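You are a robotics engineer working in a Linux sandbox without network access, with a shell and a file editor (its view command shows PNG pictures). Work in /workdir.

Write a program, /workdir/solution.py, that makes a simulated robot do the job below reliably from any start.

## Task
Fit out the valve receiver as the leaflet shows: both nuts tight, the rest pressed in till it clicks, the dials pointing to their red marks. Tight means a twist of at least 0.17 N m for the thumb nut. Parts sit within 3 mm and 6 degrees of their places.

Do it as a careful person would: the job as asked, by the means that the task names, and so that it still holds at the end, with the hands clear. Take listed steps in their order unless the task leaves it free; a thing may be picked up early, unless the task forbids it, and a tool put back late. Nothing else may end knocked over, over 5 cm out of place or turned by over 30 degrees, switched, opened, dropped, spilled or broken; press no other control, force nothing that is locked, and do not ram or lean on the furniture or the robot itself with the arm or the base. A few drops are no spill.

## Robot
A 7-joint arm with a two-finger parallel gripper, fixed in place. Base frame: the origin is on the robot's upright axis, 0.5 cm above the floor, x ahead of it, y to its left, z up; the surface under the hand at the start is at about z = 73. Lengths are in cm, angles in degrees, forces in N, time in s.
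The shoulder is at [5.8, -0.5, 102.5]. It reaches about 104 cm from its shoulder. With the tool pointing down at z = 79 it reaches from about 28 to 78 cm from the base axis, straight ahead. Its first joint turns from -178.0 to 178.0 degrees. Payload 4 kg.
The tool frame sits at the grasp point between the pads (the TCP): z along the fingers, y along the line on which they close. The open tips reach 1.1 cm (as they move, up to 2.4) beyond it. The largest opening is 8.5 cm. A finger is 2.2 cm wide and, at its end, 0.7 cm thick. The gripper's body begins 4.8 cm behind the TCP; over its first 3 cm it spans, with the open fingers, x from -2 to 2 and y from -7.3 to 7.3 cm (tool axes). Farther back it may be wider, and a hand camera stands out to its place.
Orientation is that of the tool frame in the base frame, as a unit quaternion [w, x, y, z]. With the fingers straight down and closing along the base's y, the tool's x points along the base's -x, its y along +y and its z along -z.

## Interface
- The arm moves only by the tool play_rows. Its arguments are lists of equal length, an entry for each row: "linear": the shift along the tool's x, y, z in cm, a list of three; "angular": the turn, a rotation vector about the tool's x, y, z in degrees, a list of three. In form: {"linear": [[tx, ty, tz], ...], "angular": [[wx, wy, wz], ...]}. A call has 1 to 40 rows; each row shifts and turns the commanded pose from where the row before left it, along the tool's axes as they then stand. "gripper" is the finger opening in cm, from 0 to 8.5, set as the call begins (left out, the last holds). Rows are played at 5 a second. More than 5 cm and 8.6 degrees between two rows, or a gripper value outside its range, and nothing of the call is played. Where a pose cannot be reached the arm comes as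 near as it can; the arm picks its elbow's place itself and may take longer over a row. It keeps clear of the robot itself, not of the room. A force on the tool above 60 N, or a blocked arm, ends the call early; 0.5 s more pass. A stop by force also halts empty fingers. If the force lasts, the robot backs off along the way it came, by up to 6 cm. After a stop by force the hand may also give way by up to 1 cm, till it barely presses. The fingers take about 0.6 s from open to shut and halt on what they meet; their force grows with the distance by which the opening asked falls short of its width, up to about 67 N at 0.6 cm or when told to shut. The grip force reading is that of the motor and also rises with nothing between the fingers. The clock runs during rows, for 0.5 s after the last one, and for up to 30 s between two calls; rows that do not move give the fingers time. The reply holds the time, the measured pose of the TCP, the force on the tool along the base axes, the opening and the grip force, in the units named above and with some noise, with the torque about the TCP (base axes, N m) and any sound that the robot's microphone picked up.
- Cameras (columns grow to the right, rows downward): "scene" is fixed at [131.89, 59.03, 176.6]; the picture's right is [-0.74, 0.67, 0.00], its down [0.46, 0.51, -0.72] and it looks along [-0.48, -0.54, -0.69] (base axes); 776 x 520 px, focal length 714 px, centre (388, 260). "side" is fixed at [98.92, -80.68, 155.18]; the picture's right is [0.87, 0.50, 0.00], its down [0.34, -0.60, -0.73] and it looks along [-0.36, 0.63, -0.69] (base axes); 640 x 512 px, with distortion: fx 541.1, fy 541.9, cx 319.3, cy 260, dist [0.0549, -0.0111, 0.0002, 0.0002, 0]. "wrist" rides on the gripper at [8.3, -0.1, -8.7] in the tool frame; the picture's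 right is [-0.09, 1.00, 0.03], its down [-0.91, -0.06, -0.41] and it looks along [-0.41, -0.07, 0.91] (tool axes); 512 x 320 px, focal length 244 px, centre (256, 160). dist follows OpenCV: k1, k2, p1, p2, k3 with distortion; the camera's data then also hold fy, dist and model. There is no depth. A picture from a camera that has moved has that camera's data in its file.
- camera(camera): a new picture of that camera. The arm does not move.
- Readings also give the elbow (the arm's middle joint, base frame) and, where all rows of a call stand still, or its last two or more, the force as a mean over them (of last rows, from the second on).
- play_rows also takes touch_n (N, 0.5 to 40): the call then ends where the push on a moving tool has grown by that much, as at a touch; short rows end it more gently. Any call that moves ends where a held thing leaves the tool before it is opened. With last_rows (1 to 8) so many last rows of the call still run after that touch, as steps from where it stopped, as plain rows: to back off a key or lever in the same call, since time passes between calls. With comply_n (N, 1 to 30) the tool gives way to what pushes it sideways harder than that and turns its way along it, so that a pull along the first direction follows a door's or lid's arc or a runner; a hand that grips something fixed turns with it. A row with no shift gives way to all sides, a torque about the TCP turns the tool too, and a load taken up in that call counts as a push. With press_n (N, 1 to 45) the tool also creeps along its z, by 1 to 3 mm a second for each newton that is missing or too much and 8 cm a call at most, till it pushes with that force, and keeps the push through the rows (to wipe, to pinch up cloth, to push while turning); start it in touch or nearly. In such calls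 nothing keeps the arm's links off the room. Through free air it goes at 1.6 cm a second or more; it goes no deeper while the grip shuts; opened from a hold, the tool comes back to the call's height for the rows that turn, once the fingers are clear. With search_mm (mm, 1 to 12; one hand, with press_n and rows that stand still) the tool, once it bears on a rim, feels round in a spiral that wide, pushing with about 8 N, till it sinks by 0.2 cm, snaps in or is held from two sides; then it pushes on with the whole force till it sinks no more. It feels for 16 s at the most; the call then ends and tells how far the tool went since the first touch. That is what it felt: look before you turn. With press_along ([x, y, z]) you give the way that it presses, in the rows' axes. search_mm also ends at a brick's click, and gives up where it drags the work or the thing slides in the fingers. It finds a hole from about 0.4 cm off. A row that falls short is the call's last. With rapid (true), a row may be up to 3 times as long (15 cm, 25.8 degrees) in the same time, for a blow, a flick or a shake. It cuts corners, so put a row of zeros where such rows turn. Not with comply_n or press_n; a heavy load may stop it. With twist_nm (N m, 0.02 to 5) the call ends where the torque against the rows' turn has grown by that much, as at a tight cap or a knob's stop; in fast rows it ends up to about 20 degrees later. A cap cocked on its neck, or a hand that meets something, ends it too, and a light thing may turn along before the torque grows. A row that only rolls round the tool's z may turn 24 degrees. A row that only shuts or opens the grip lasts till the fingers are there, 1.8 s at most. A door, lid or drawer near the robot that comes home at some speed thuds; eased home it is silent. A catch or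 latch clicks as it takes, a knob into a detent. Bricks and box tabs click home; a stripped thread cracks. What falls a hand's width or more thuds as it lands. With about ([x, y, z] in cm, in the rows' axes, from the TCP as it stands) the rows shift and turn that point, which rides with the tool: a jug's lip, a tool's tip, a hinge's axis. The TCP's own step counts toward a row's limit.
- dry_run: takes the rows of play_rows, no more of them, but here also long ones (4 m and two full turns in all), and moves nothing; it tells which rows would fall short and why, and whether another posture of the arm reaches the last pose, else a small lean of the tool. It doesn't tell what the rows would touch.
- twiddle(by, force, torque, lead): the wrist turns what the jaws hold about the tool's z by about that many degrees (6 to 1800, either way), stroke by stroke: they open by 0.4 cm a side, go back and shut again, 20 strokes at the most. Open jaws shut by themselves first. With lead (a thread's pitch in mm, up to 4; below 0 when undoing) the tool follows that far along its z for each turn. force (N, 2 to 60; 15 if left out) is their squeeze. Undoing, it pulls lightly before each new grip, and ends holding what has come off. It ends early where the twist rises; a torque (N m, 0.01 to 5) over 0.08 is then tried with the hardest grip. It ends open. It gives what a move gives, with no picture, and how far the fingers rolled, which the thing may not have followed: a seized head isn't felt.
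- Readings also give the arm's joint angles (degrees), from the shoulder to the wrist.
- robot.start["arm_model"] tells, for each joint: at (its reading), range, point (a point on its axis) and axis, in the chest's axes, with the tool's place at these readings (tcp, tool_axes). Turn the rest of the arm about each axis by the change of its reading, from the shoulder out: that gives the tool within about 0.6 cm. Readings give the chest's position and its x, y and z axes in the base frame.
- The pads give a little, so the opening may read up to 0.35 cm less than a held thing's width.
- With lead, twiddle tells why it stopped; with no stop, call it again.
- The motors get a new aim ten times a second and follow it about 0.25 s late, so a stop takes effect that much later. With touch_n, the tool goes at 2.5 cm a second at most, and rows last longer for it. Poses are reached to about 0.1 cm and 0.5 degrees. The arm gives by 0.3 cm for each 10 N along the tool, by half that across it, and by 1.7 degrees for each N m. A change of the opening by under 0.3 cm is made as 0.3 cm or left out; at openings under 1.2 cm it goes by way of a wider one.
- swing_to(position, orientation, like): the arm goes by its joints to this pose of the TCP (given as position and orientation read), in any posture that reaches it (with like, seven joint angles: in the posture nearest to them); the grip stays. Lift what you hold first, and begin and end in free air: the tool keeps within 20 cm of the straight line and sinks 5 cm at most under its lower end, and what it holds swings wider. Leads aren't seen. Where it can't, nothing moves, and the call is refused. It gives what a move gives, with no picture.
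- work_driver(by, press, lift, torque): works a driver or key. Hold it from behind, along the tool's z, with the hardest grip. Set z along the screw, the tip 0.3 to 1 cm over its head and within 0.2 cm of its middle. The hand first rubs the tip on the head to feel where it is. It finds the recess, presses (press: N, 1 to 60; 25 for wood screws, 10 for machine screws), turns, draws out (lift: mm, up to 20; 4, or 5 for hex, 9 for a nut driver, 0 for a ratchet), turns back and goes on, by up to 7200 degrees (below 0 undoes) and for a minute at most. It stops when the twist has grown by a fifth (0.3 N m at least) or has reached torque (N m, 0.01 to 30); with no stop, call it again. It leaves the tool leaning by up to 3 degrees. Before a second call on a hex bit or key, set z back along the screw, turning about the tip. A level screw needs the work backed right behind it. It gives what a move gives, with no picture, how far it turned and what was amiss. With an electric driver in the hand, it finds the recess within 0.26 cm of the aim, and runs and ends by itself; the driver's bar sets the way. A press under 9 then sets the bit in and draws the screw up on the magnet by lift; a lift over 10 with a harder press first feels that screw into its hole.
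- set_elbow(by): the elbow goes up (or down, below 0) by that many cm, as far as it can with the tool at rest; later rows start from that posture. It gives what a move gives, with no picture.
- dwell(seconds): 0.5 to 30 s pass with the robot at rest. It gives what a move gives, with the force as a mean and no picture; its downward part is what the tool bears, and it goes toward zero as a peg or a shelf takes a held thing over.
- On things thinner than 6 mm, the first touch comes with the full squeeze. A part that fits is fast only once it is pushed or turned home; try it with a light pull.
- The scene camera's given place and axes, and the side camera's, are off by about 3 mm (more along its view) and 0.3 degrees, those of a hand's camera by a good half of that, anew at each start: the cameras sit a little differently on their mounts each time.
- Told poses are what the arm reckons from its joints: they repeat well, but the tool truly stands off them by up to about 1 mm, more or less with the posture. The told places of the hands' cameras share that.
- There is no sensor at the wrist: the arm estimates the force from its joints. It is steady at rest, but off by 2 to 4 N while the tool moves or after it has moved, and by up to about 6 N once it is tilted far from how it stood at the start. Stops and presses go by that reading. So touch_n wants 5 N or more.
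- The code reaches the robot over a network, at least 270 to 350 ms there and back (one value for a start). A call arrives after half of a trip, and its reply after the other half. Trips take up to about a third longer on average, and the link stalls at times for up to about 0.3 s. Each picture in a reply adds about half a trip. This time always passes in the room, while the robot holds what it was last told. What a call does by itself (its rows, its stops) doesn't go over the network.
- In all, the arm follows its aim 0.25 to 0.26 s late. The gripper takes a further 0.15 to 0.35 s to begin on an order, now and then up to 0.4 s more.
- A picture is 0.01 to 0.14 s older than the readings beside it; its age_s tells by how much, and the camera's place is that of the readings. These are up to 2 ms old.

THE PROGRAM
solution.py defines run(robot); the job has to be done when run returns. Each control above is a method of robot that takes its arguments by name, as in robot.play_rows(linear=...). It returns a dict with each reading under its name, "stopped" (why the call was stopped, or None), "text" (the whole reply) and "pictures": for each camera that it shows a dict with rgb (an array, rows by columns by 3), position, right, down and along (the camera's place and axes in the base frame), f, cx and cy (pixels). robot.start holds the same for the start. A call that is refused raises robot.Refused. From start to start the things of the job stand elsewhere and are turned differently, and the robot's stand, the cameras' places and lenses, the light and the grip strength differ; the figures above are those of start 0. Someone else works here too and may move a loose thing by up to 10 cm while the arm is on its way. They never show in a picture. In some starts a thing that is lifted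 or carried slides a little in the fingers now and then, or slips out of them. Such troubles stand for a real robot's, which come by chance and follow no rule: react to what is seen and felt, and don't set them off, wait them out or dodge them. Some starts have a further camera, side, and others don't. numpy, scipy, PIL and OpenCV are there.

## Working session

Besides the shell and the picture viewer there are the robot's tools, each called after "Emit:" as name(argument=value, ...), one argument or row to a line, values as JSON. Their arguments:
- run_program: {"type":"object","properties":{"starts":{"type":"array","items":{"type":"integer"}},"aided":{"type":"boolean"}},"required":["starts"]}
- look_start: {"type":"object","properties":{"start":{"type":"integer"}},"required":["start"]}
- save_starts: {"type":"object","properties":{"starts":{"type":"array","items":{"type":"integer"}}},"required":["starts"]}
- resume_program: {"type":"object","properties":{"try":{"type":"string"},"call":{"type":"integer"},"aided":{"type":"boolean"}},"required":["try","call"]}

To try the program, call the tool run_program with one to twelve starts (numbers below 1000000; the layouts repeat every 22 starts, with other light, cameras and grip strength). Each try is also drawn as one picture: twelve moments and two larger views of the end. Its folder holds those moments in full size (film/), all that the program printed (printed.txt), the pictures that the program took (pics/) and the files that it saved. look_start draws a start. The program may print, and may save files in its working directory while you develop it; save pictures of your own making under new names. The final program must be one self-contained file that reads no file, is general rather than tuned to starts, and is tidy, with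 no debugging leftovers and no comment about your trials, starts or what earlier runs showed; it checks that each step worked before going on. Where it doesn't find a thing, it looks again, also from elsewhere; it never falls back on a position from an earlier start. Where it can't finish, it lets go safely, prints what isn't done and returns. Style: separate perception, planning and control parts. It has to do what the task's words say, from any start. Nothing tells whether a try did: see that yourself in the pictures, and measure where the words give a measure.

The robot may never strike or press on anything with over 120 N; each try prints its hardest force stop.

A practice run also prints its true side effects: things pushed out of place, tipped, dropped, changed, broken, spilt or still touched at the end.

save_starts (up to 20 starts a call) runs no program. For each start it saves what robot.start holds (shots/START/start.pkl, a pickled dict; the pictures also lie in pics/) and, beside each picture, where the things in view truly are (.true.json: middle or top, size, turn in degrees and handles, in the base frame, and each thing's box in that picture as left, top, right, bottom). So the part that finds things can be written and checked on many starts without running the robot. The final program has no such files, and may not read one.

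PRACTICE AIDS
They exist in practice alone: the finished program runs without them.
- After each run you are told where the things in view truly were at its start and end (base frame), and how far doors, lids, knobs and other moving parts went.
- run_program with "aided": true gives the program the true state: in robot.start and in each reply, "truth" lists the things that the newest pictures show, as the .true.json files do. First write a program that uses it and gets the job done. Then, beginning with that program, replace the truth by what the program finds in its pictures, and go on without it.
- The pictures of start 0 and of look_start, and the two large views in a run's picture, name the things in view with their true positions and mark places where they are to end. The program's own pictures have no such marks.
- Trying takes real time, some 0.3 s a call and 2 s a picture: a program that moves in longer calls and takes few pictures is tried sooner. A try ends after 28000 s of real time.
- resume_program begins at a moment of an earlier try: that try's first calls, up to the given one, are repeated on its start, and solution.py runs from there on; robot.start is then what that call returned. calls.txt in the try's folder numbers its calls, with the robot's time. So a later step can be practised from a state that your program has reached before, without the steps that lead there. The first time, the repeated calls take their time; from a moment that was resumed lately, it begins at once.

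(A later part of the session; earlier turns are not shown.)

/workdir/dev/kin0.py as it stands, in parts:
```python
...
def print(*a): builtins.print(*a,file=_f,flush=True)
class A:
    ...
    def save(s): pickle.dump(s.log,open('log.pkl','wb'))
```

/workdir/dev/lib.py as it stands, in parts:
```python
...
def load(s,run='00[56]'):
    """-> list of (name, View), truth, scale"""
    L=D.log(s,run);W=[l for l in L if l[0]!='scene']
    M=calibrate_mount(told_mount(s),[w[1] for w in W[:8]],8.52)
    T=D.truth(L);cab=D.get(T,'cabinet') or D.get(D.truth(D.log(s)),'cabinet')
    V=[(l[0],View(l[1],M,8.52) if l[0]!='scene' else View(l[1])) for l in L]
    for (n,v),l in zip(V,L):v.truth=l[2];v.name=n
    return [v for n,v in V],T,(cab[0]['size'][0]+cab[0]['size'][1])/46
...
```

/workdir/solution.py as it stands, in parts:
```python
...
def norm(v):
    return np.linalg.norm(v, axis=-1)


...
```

View /workdir/runs/029_start110/film.png

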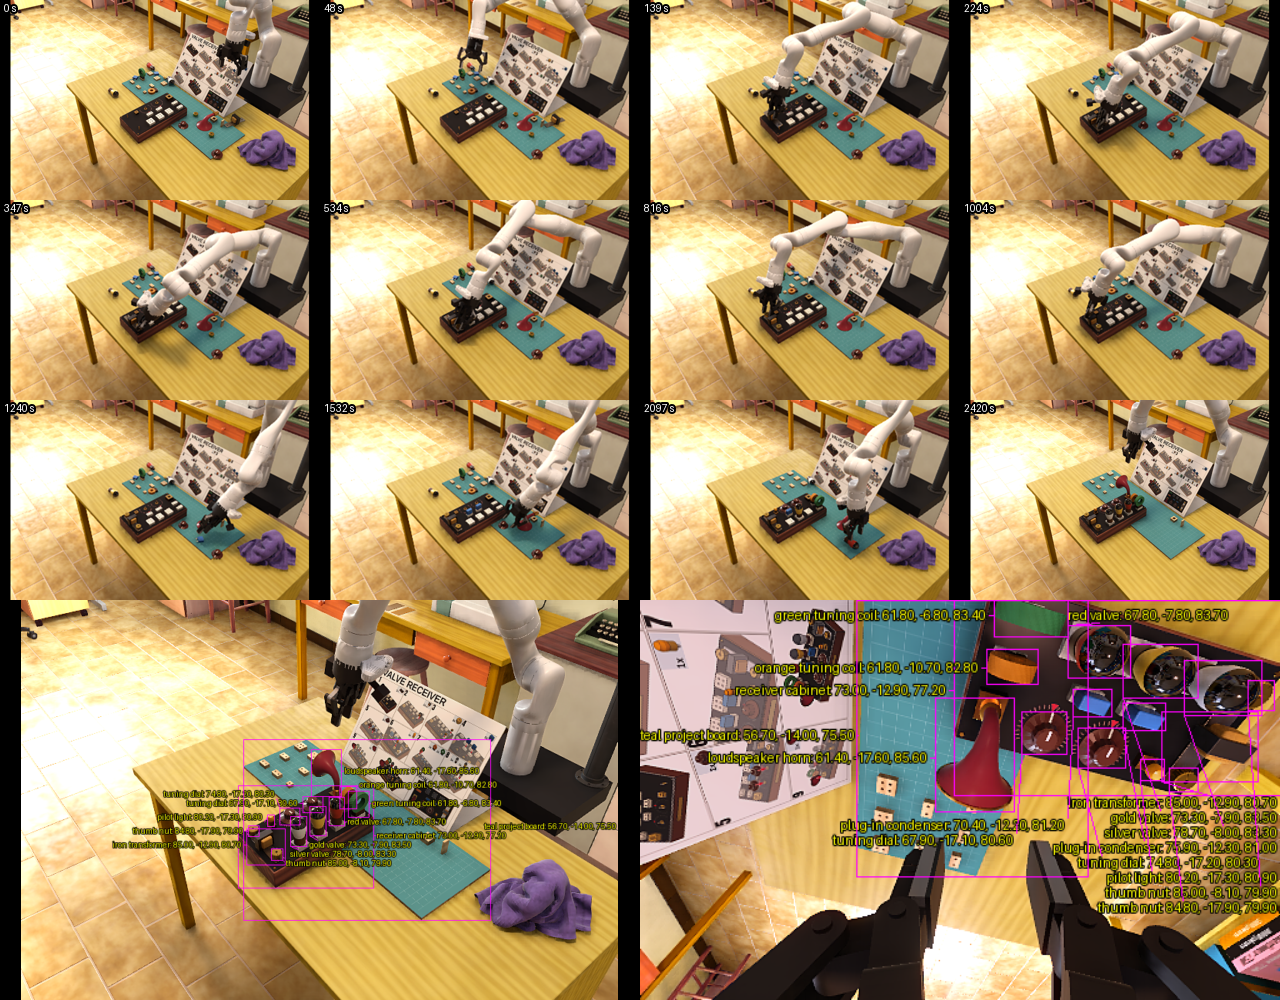

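```bash
cd /workdir && cat > dev/endcheck.py <<'E'
"""python dev/endcheck.py file: lines 'start: x y z yaw; ...' in the order cabinet, transformer, red, gold, silver, green, orange, cond x2, dial x2, pilot, nut x2, horn"""
import sys,numpy as np
np.set_printoptions(precision=2,suppress=True,linewidth=220)
names='cab trafo red gold silver green orange c1 c2 d1 d2 pilot n1 n2 horn'.split()
period=[360,180,90,90,90,180,180,180,180,360,360,0,0,0,360]
runs={}
for l in open(sys.argv[1]):
    if ':' not in l: continue
    s,r=l.split(':');a=np.array([[float(v) for v in p.split()] for p in r.split(';')])
    y=np.radians(a[0,3]);loc=(a[:,:2]-a[0,:2])@np.array([[np.cos(y),-np.sin(y)],[np.sin(y),np.cos(y)]])
    for i,k in((7,0),(9,0),(12,1)):
        if loc[i,k]>loc[i+1,k]:a[[i,i+1]]=a[[i+1,i]]
    runs[s]=a
def sim(A,B):
    a,b=A-A.mean(0),B-B.mean(0);U,S,V=np.linalg.svd(a.T@b);R=U@V;k=S.sum()/(a*a).sum();return k*a@R+B.mean(0),k,R
ref=runs['118'][:,:3] if '118' in runs else np.load('/workdir/tmp/endref.npy')
ref=np.median([sim(a[:,:3],ref)[0] for a in runs.values()],0)
if '118' in runs:np.save('/workdir/tmp/endref.npy',ref)
for s,a in runs.items():
    f,k,R=sim(a[:,:3],ref);e=np.linalg.norm(f-ref,axis=1)/k
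    dy=np.array([((v-a[0,3]+p/2)%p-p/2) if p else 0 for v,p in zip(a[:,3],period)])
    print(s,'size %.3f tilt %.1f worst place %.2f cm (%s) worst turn %.0f (%s) dials'%(1/k,np.degrees(np.arccos(min(R[2,2],1))),e.max(),names[e.argmax()],abs(dy).max(),names[abs(dy).argmax()]),dy[9:11],'nut dz',(f-ref)[12:14,2])
print('heights over cabinet middle',dict(zip(names,(ref[:,2]-ref[0,2]).round(2).tolist())))
E
cat > tmp/end029.txt <<'E'
110: 73.0 -12.9 77.2 -1; 85.0 -12.9 80.7 179; 67.8 -7.8 83.7 -91; 73.3 -7.9 83.5 -1; 78.7 -8.0 83.3 179; 61.8 -6.8 83.4 -1; 61.8 -10.7 82.8 0; 75.9 -12.3 81.0 -1; 70.4 -12.2 81.2 -1; 67.9 -17.1 80.6 -1; 74.8 -17.2 80.3 0; 80.2 -17.3 80.9 -176; 85.0 -8.1 79.9 73; 84.8 -17.9 79.9 116; 61.4 -17.6 85.6 -1
111: 61.0 4.2 78.5 83; 62.5 15.4 82.3 83; 55.7 -0.3 84.5 -97; 56.4 4.9 84.5 -97; 57.0 9.9 84.5 173; 54.1 -5.9 84.0 83; 57.8 -6.4 83.4 -97; 60.8 6.9 82.2 83; 60.1 1.7 82.2 83; 65.3 5.4 81.6 85; 64.5 -1.1 81.6 83; 66.0 10.5 82.3 -55; 67.1 14.9 81.5 -141; 57.7 16.0 81.5 -95; 64.3 -7.5 86.0 83
112: 71.1 -8.4 77.6 -15; 82.6 -11.5 81.1 -15; 67.4 -2.4 84.0 75; 72.6 -3.7 83.8 -105; 77.8 -5.1 83.6 165; 61.8 0.2 83.7 -15; 60.8 -3.6 83.1 166; 68.7 -7.1 81.6 165; 74.0 -8.6 81.4 165; 65.2 -11.3 81.0 -14; 71.8 -13.0 80.8 -14; 76.9 -14.4 81.3 -100; 83.8 -6.7 80.3 46; 81.3 -16.2 80.4 -35; 58.8 -10.1 85.9 -15
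113: 67.4 -9.3 77.8 41; 76.0 -1.6 81.6 -139; 60.3 -9.2 83.9 -139; 64.2 -5.7 83.9 -139; 68.2 -2.2 83.9 -49; 55.2 -12.3 83.4 42; 57.8 -15.2 82.8 42; 65.0 -10.6 81.6 41; 69.0 -7.0 81.6 41; 71.5 -11.3 80.9 41; 66.4 -15.7 80.9 42; 75.4 -7.8 81.7 -155; 79.2 -5.2 80.9 99; 72.8 2.0 80.9 -6; 61.9 -20.5 85.5 41
114: 63.3 41.6 78.5 -174; 52.4 40.6 82.6 -174; 69.2 37.8 84.4 -174; 63.9 37.2 84.6 96; 59.0 36.7 84.8 -174; 74.8 37.3 83.7 6; 74.4 41.0 83.1 -175; 60.9 40.9 82.3 -174; 66.1 41.4 82.1 -174; 61.3 45.6 81.5 -175; 67.8 46.3 81.3 -174; 56.3 45.1 82.4 147; 52.8 35.9 82.0 -58; 51.8 45.2 81.8 -150; 74.2 47.6 85.5 -174
115: 61.7 -32.2 77.9 14; 72.6 -29.6 81.6 -166; 55.7 -28.9 83.8 -166; 60.6 -27.7 83.8 -76; 65.6 -26.4 83.8 14; 49.9 -29.3 83.3 -166; 50.8 -33.0 82.7 15; 64.1 -31.0 81.5 14; 59.1 -32.3 81.5 13; 58.0 -37.4 80.9 13; 64.3 -35.8 80.9 14; 69.2 -34.6 81.6 -53; 71.5 -25.0 80.9 55; 73.7 -34.1 80.8 -164; 52.0 -39.4 85.3 14
116: 45.2 47.3 78.2 135; 37.3 55.1 81.9 136; 45.6 40.5 84.2 45; 42.0 44.0 84.2 135; 38.4 47.6 84.1 45; 49.0 35.8 83.6 135; 51.6 38.4 83.1 136; 43.0 48.7 81.9 135; 46.7 45.1 81.9 135; 51.5 46.8 81.2 134; 46.9 51.4 81.2 135; 43.4 54.9 81.9 -104; 40.6 58.4 81.2 47; 34.1 51.8 81.2 -89; 56.4 42.8 85.6 135
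118: 67.8 12.4 78.6 89; 68.2 24.3 82.5 89; 62.8 7.0 84.9 -91; 62.9 12.5 84.9 179; 63.1 17.8 84.9 89; 61.6 1.0 84.3 89; 65.6 1.0 83.7 89; 67.3 15.1 82.4 88; 67.2 9.6 82.4 89; 72.2 14.0 81.8 89; 72.0 7.1 81.8 88; 72.4 19.4 82.5 -75; 73.1 24.1 81.7 -117; 63.2 24.3 81.7 -109; 72.5 0.4 86.5 89
120: 60.4 -5.9 78.5 94; 59.5 5.5 82.3 -86; 56.1 -11.5 84.6 -176; 55.6 -6.3 84.6 94; 55.2 -1.0 84.5 94; 55.4 -17.4 84.0 94; 59.2 -17.2 83.4 -86; 59.6 -3.3 82.2 94; 60.0 -8.7 82.2 94; 64.4 -3.9 81.5 94; 64.9 -10.6 81.5 94; 64.1 1.2 82.3 -87; 64.3 5.9 81.5 98; 54.8 5.2 81.5 -76; 65.9 -17.1 86.1 93
121: 67.3 -2.7 77.7 -15; 78.9 -5.8 81.7 -15; 63.3 3.5 84.1 165; 68.6 2.2 84.1 75; 74.0 0.7 84.1 165; 57.7 6.0 83.5 166; 56.7 2.1 82.9 165; 70.2 -2.9 81.6 -15; 64.8 -1.4 81.6 -14; 68.0 -7.4 80.9 -15; 61.2 -5.7 80.9 -15; 73.2 -8.8 81.7 -113; 80.2 -0.9 80.9 137; 77.6 -10.6 80.9 91; 54.5 -4.5 85.7 -14
125: 61.2 28.9 78.1 20; 71.8 32.6 81.8 19; 54.9 31.5 84.0 -160; 59.7 33.2 84.0 -70; 64.6 34.9 84.1 109; 49.2 30.6 83.5 -160; 50.5 27.1 82.9 19; 63.5 30.3 81.7 19; 58.6 28.6 81.7 -161; 58.0 23.5 81.1 20; 64.1 25.6 81.1 20; 68.9 27.3 81.9 -59; 70.1 37.0 81.1 129; 73.2 28.3 81.1 44; 52.3 20.8 85.5 20
126: 72.7 -13.8 76.9 162; 62.3 -10.4 81.0 -18; 76.5 -19.8 82.6 72; 71.6 -18.2 82.8 72; 66.7 -16.7 83.0 162; 81.5 -22.3 81.9 163; 82.6 -18.8 81.3 -18; 75.2 -15.1 80.4 162; 70.3 -13.5 80.6 163; 72.5 -9.4 79.9 162; 78.7 -11.4 79.6 161; 67.8 -7.9 80.8 121; 63.7 -6.0 80.2 -120; 60.9 -14.9 80.3 59; 85.0 -12.7 83.8 162
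E
python dev/endcheck.py tmp/end029.txt; cat runs/029_*/calls.txt | cut -d' ' -f4- | sed 's/[0-9.]\+/N/g' | sort | uniq -c | sort -rn | head -20; cmp solution.py tmp/solution_029.py && echo same
```

```text
110 size 0.999 tilt 2.2 worst place 0.12 cm (trafo) worst turn 1 (orange) dials [0. 1.] nut dz [-0.02  0.01]
111 size 0.951 tilt 0.1 worst place 0.10 cm (gold) worst turn 2 (d2) dials [0. 2.] nut dz [-0.03 -0.02]
112 size 0.991 tilt 2.1 worst place 0.07 cm (c1) worst turn 1 (orange) dials [1. 1.] nut dz [0.02 0.01]
113 size 0.972 tilt 0.2 worst place 0.07 cm (trafo) worst turn 1 (green) dials [1. 0.] nut dz [0.01 0.03]
114 size 0.942 tilt 2.4 worst place 0.13 cm (red) worst turn 1 (orange) dials [ 0. -1.] nut dz [ 0.02 -0.01]
115 size 0.943 tilt 0.1 worst place 0.08 cm (d1) worst turn 1 (orange) dials [-1.  0.] nut dz [-0.05  0.05]
116 size 0.937 tilt 0.2 worst place 0.08 cm (red) worst turn 1 (trafo) dials [-1.  0.] nut dz [ 0.03 -0.01]
118 size 1.000 tilt 0.0 worst place 0.13 cm (silver) worst turn 1 (c2) dials [-1.  0.] nut dz [-0.02 -0.02]
120 size 0.969 tilt 0.1 worst place 0.13 cm (red) worst turn 1 (horn) dials [0. 0.] nut dz [-0.02 -0.02]
121 size 1.010 tilt 0.0 worst place 0.11 cm (gold) worst turn 1 (green) dials [0. 0.] nut dz [0.01 0.  ]
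125 size 0.937 tilt 0.2 worst place 0.13 cm (silver) worst turn 1 (trafo) dials [0. 0.] nut dz [ 0.02 -0.01]
126 size 0.937 tilt 2.3 worst place 0.10 cm (red) worst turn 1 (green) dials [-1.  0.] nut dz [-0.01  0.  ]
heights over cabinet middle {'cab': 0.0, 'trafo': 3.95, 'red': 6.31, 'gold': 6.31, 'silver': 6.3, 'green': 5.78, 'orange': 5.16, 'c1': 3.88, 'c2': 3.88, 'd1': 3.19, 'd2': 3.2, 'pilot': 3.96, 'n1': 3.16, 'n2': 3.16, 'horn': 7.93}
   7495 play_rows
   2125 camera
   1690 swing_to
same
```

```bash
cd /workdir && cat > dev/ends.py <<'E'
import sys,glob,cv2,numpy as np
fs=sorted(glob.glob(f'/workdir/runs/{sys.argv[1]}_start*/film.png'))
for name,sl in(('a',np.s_[600:1000,0:640]),('b',np.s_[600:1000,640:1280])):
    ims=[]
    for f in fs:
        im=cv2.imread(f)[sl].copy()
        if name=='a':
            im=cv2.resize(cv2.imread(sorted(glob.glob(f[:-4]+'/*.png'))[-1]),(640,400),interpolation=cv2.INTER_AREA)
        cv2.putText(im,f.split('start')[1].split('/')[0],(5,25),0,0.9,(0,0,255),2);ims.append(im)
    ims+=[ims[0]*0]*(-len(ims)%3)
    cv2.imwrite(f'/workdir/tmp/{name}.png',np.vstack([np.hstack(ims[k:k+3]) for k in range(0,len(ims),3)]))
E
python dev/ends.py 029; python -c "
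import cv2;print(cv2.imread('runs/029_start110/film/11_2420s.png').shape)"
```

```text
(400, 640, 3)
```

View /workdir/tmp/a.png

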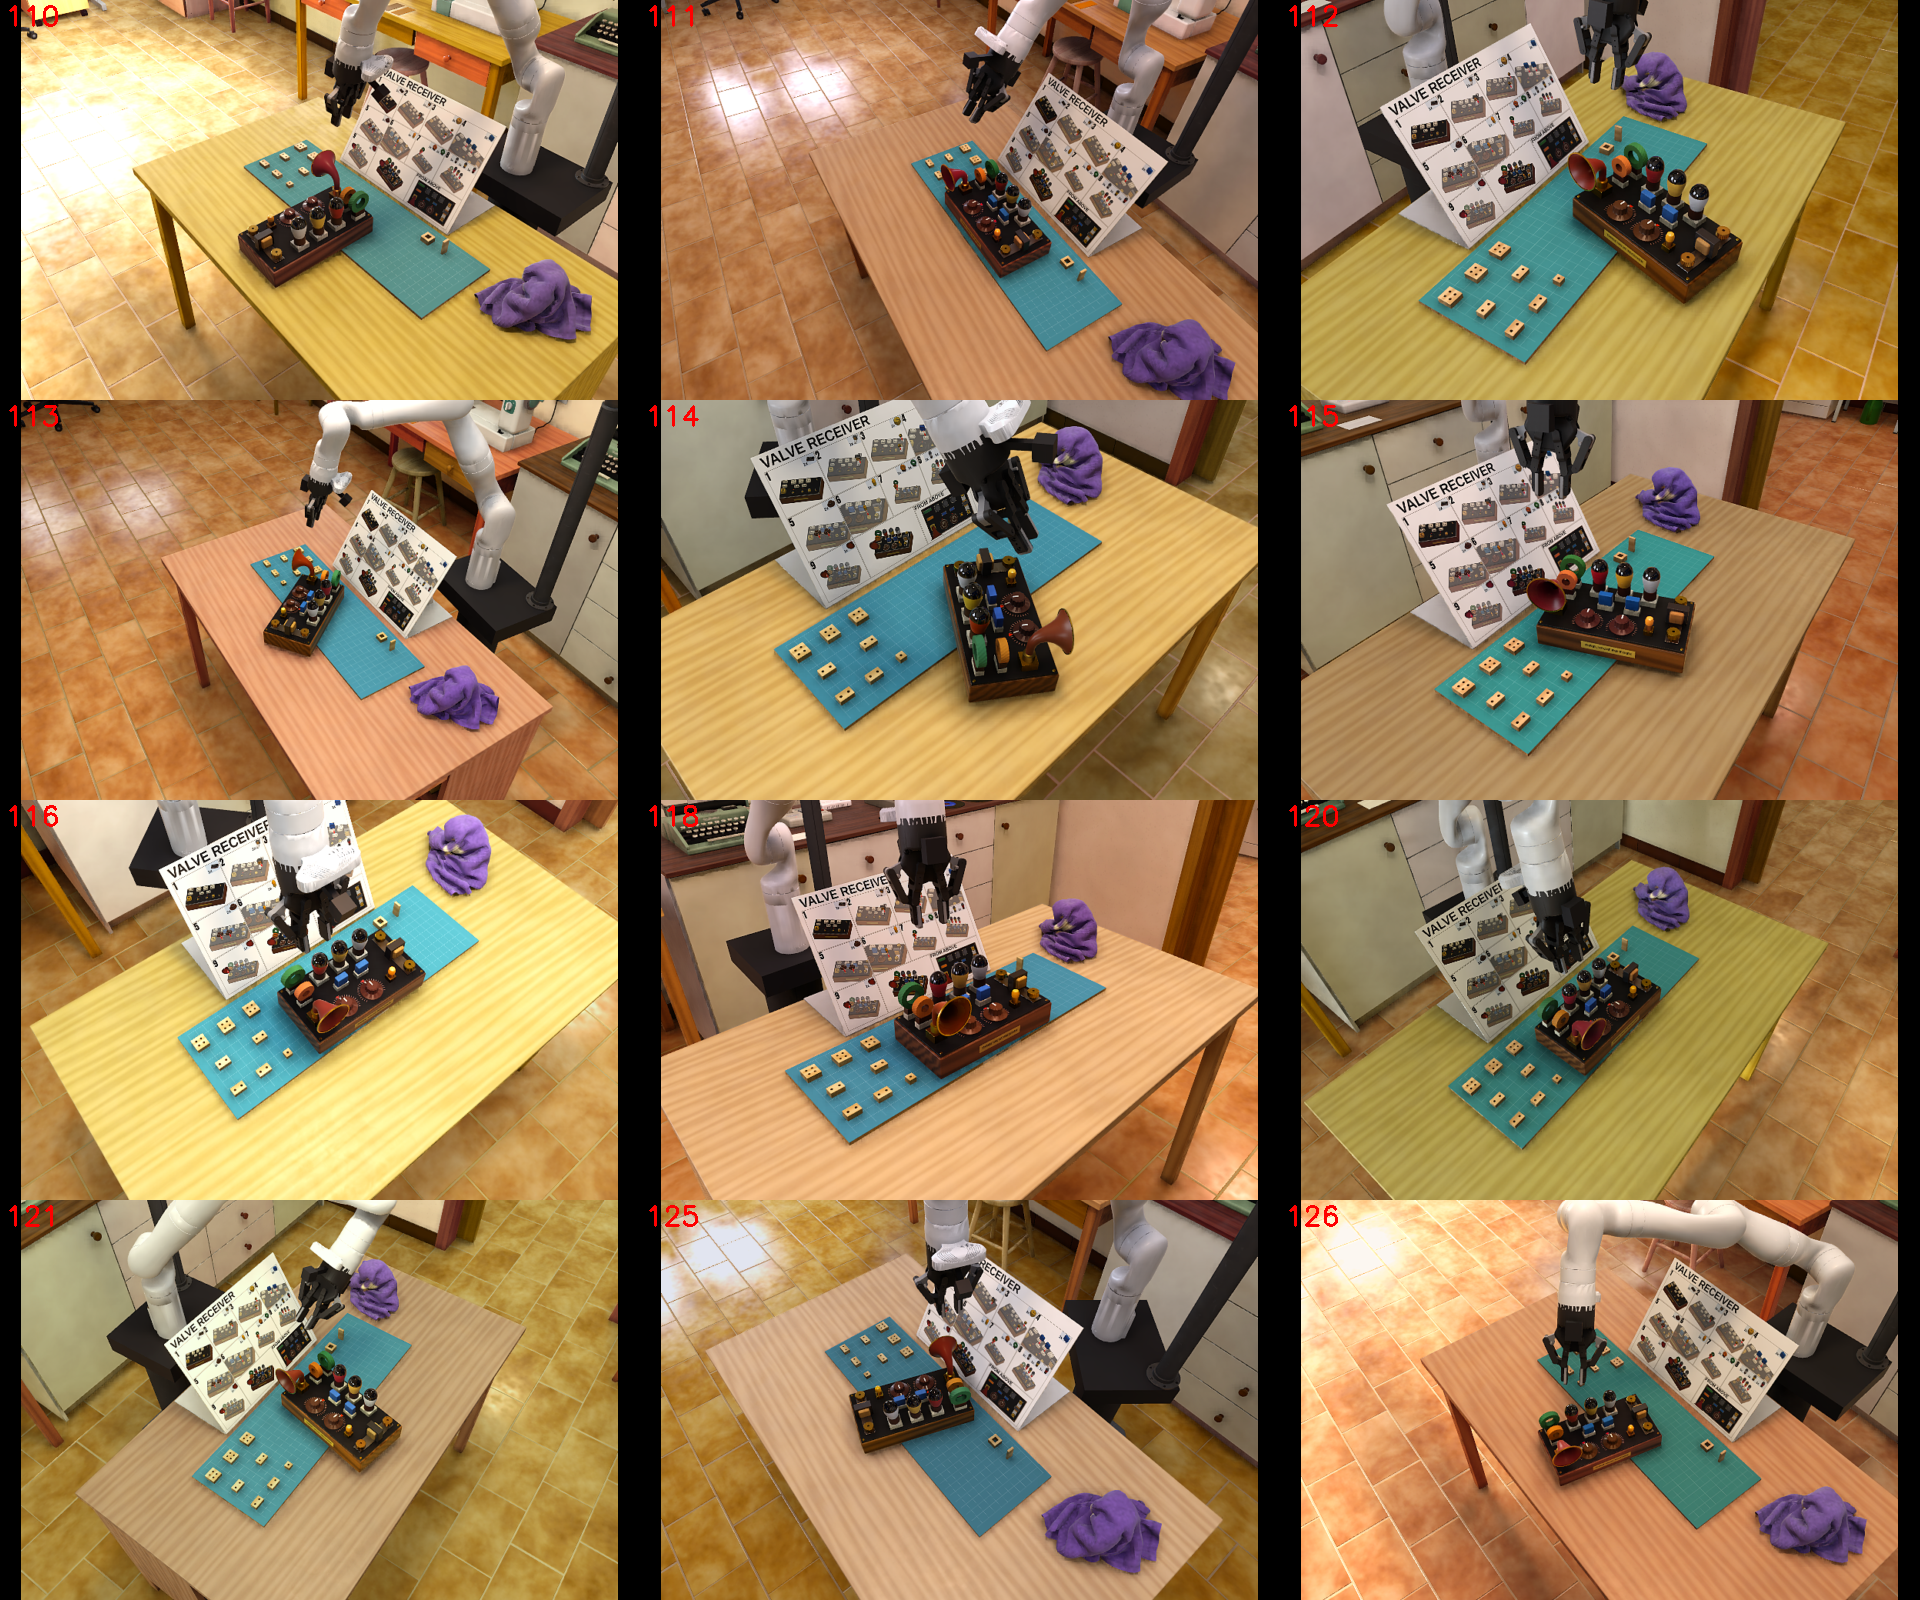

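```bash
cd /workdir; ls shots | tr '\n' ' '; python - <<'E'
import cv2,glob,numpy as np
im=cv2.imread('/workdir/runs/029_start114/pics/000_scene.png');print(im.shape)
a=cv2.resize(im[20:280,70:440],None,fx=3.4,fy=3.4,interpolation=cv2.INTER_CUBIC)
cv2.imwrite('/workdir/tmp/a.png',a)
E
```

```text
0 1 10 11 12 13 14 15 16 17 18 19 2 20 22 23 29 3 31 4 5 6 8 (520, 776, 3)
```

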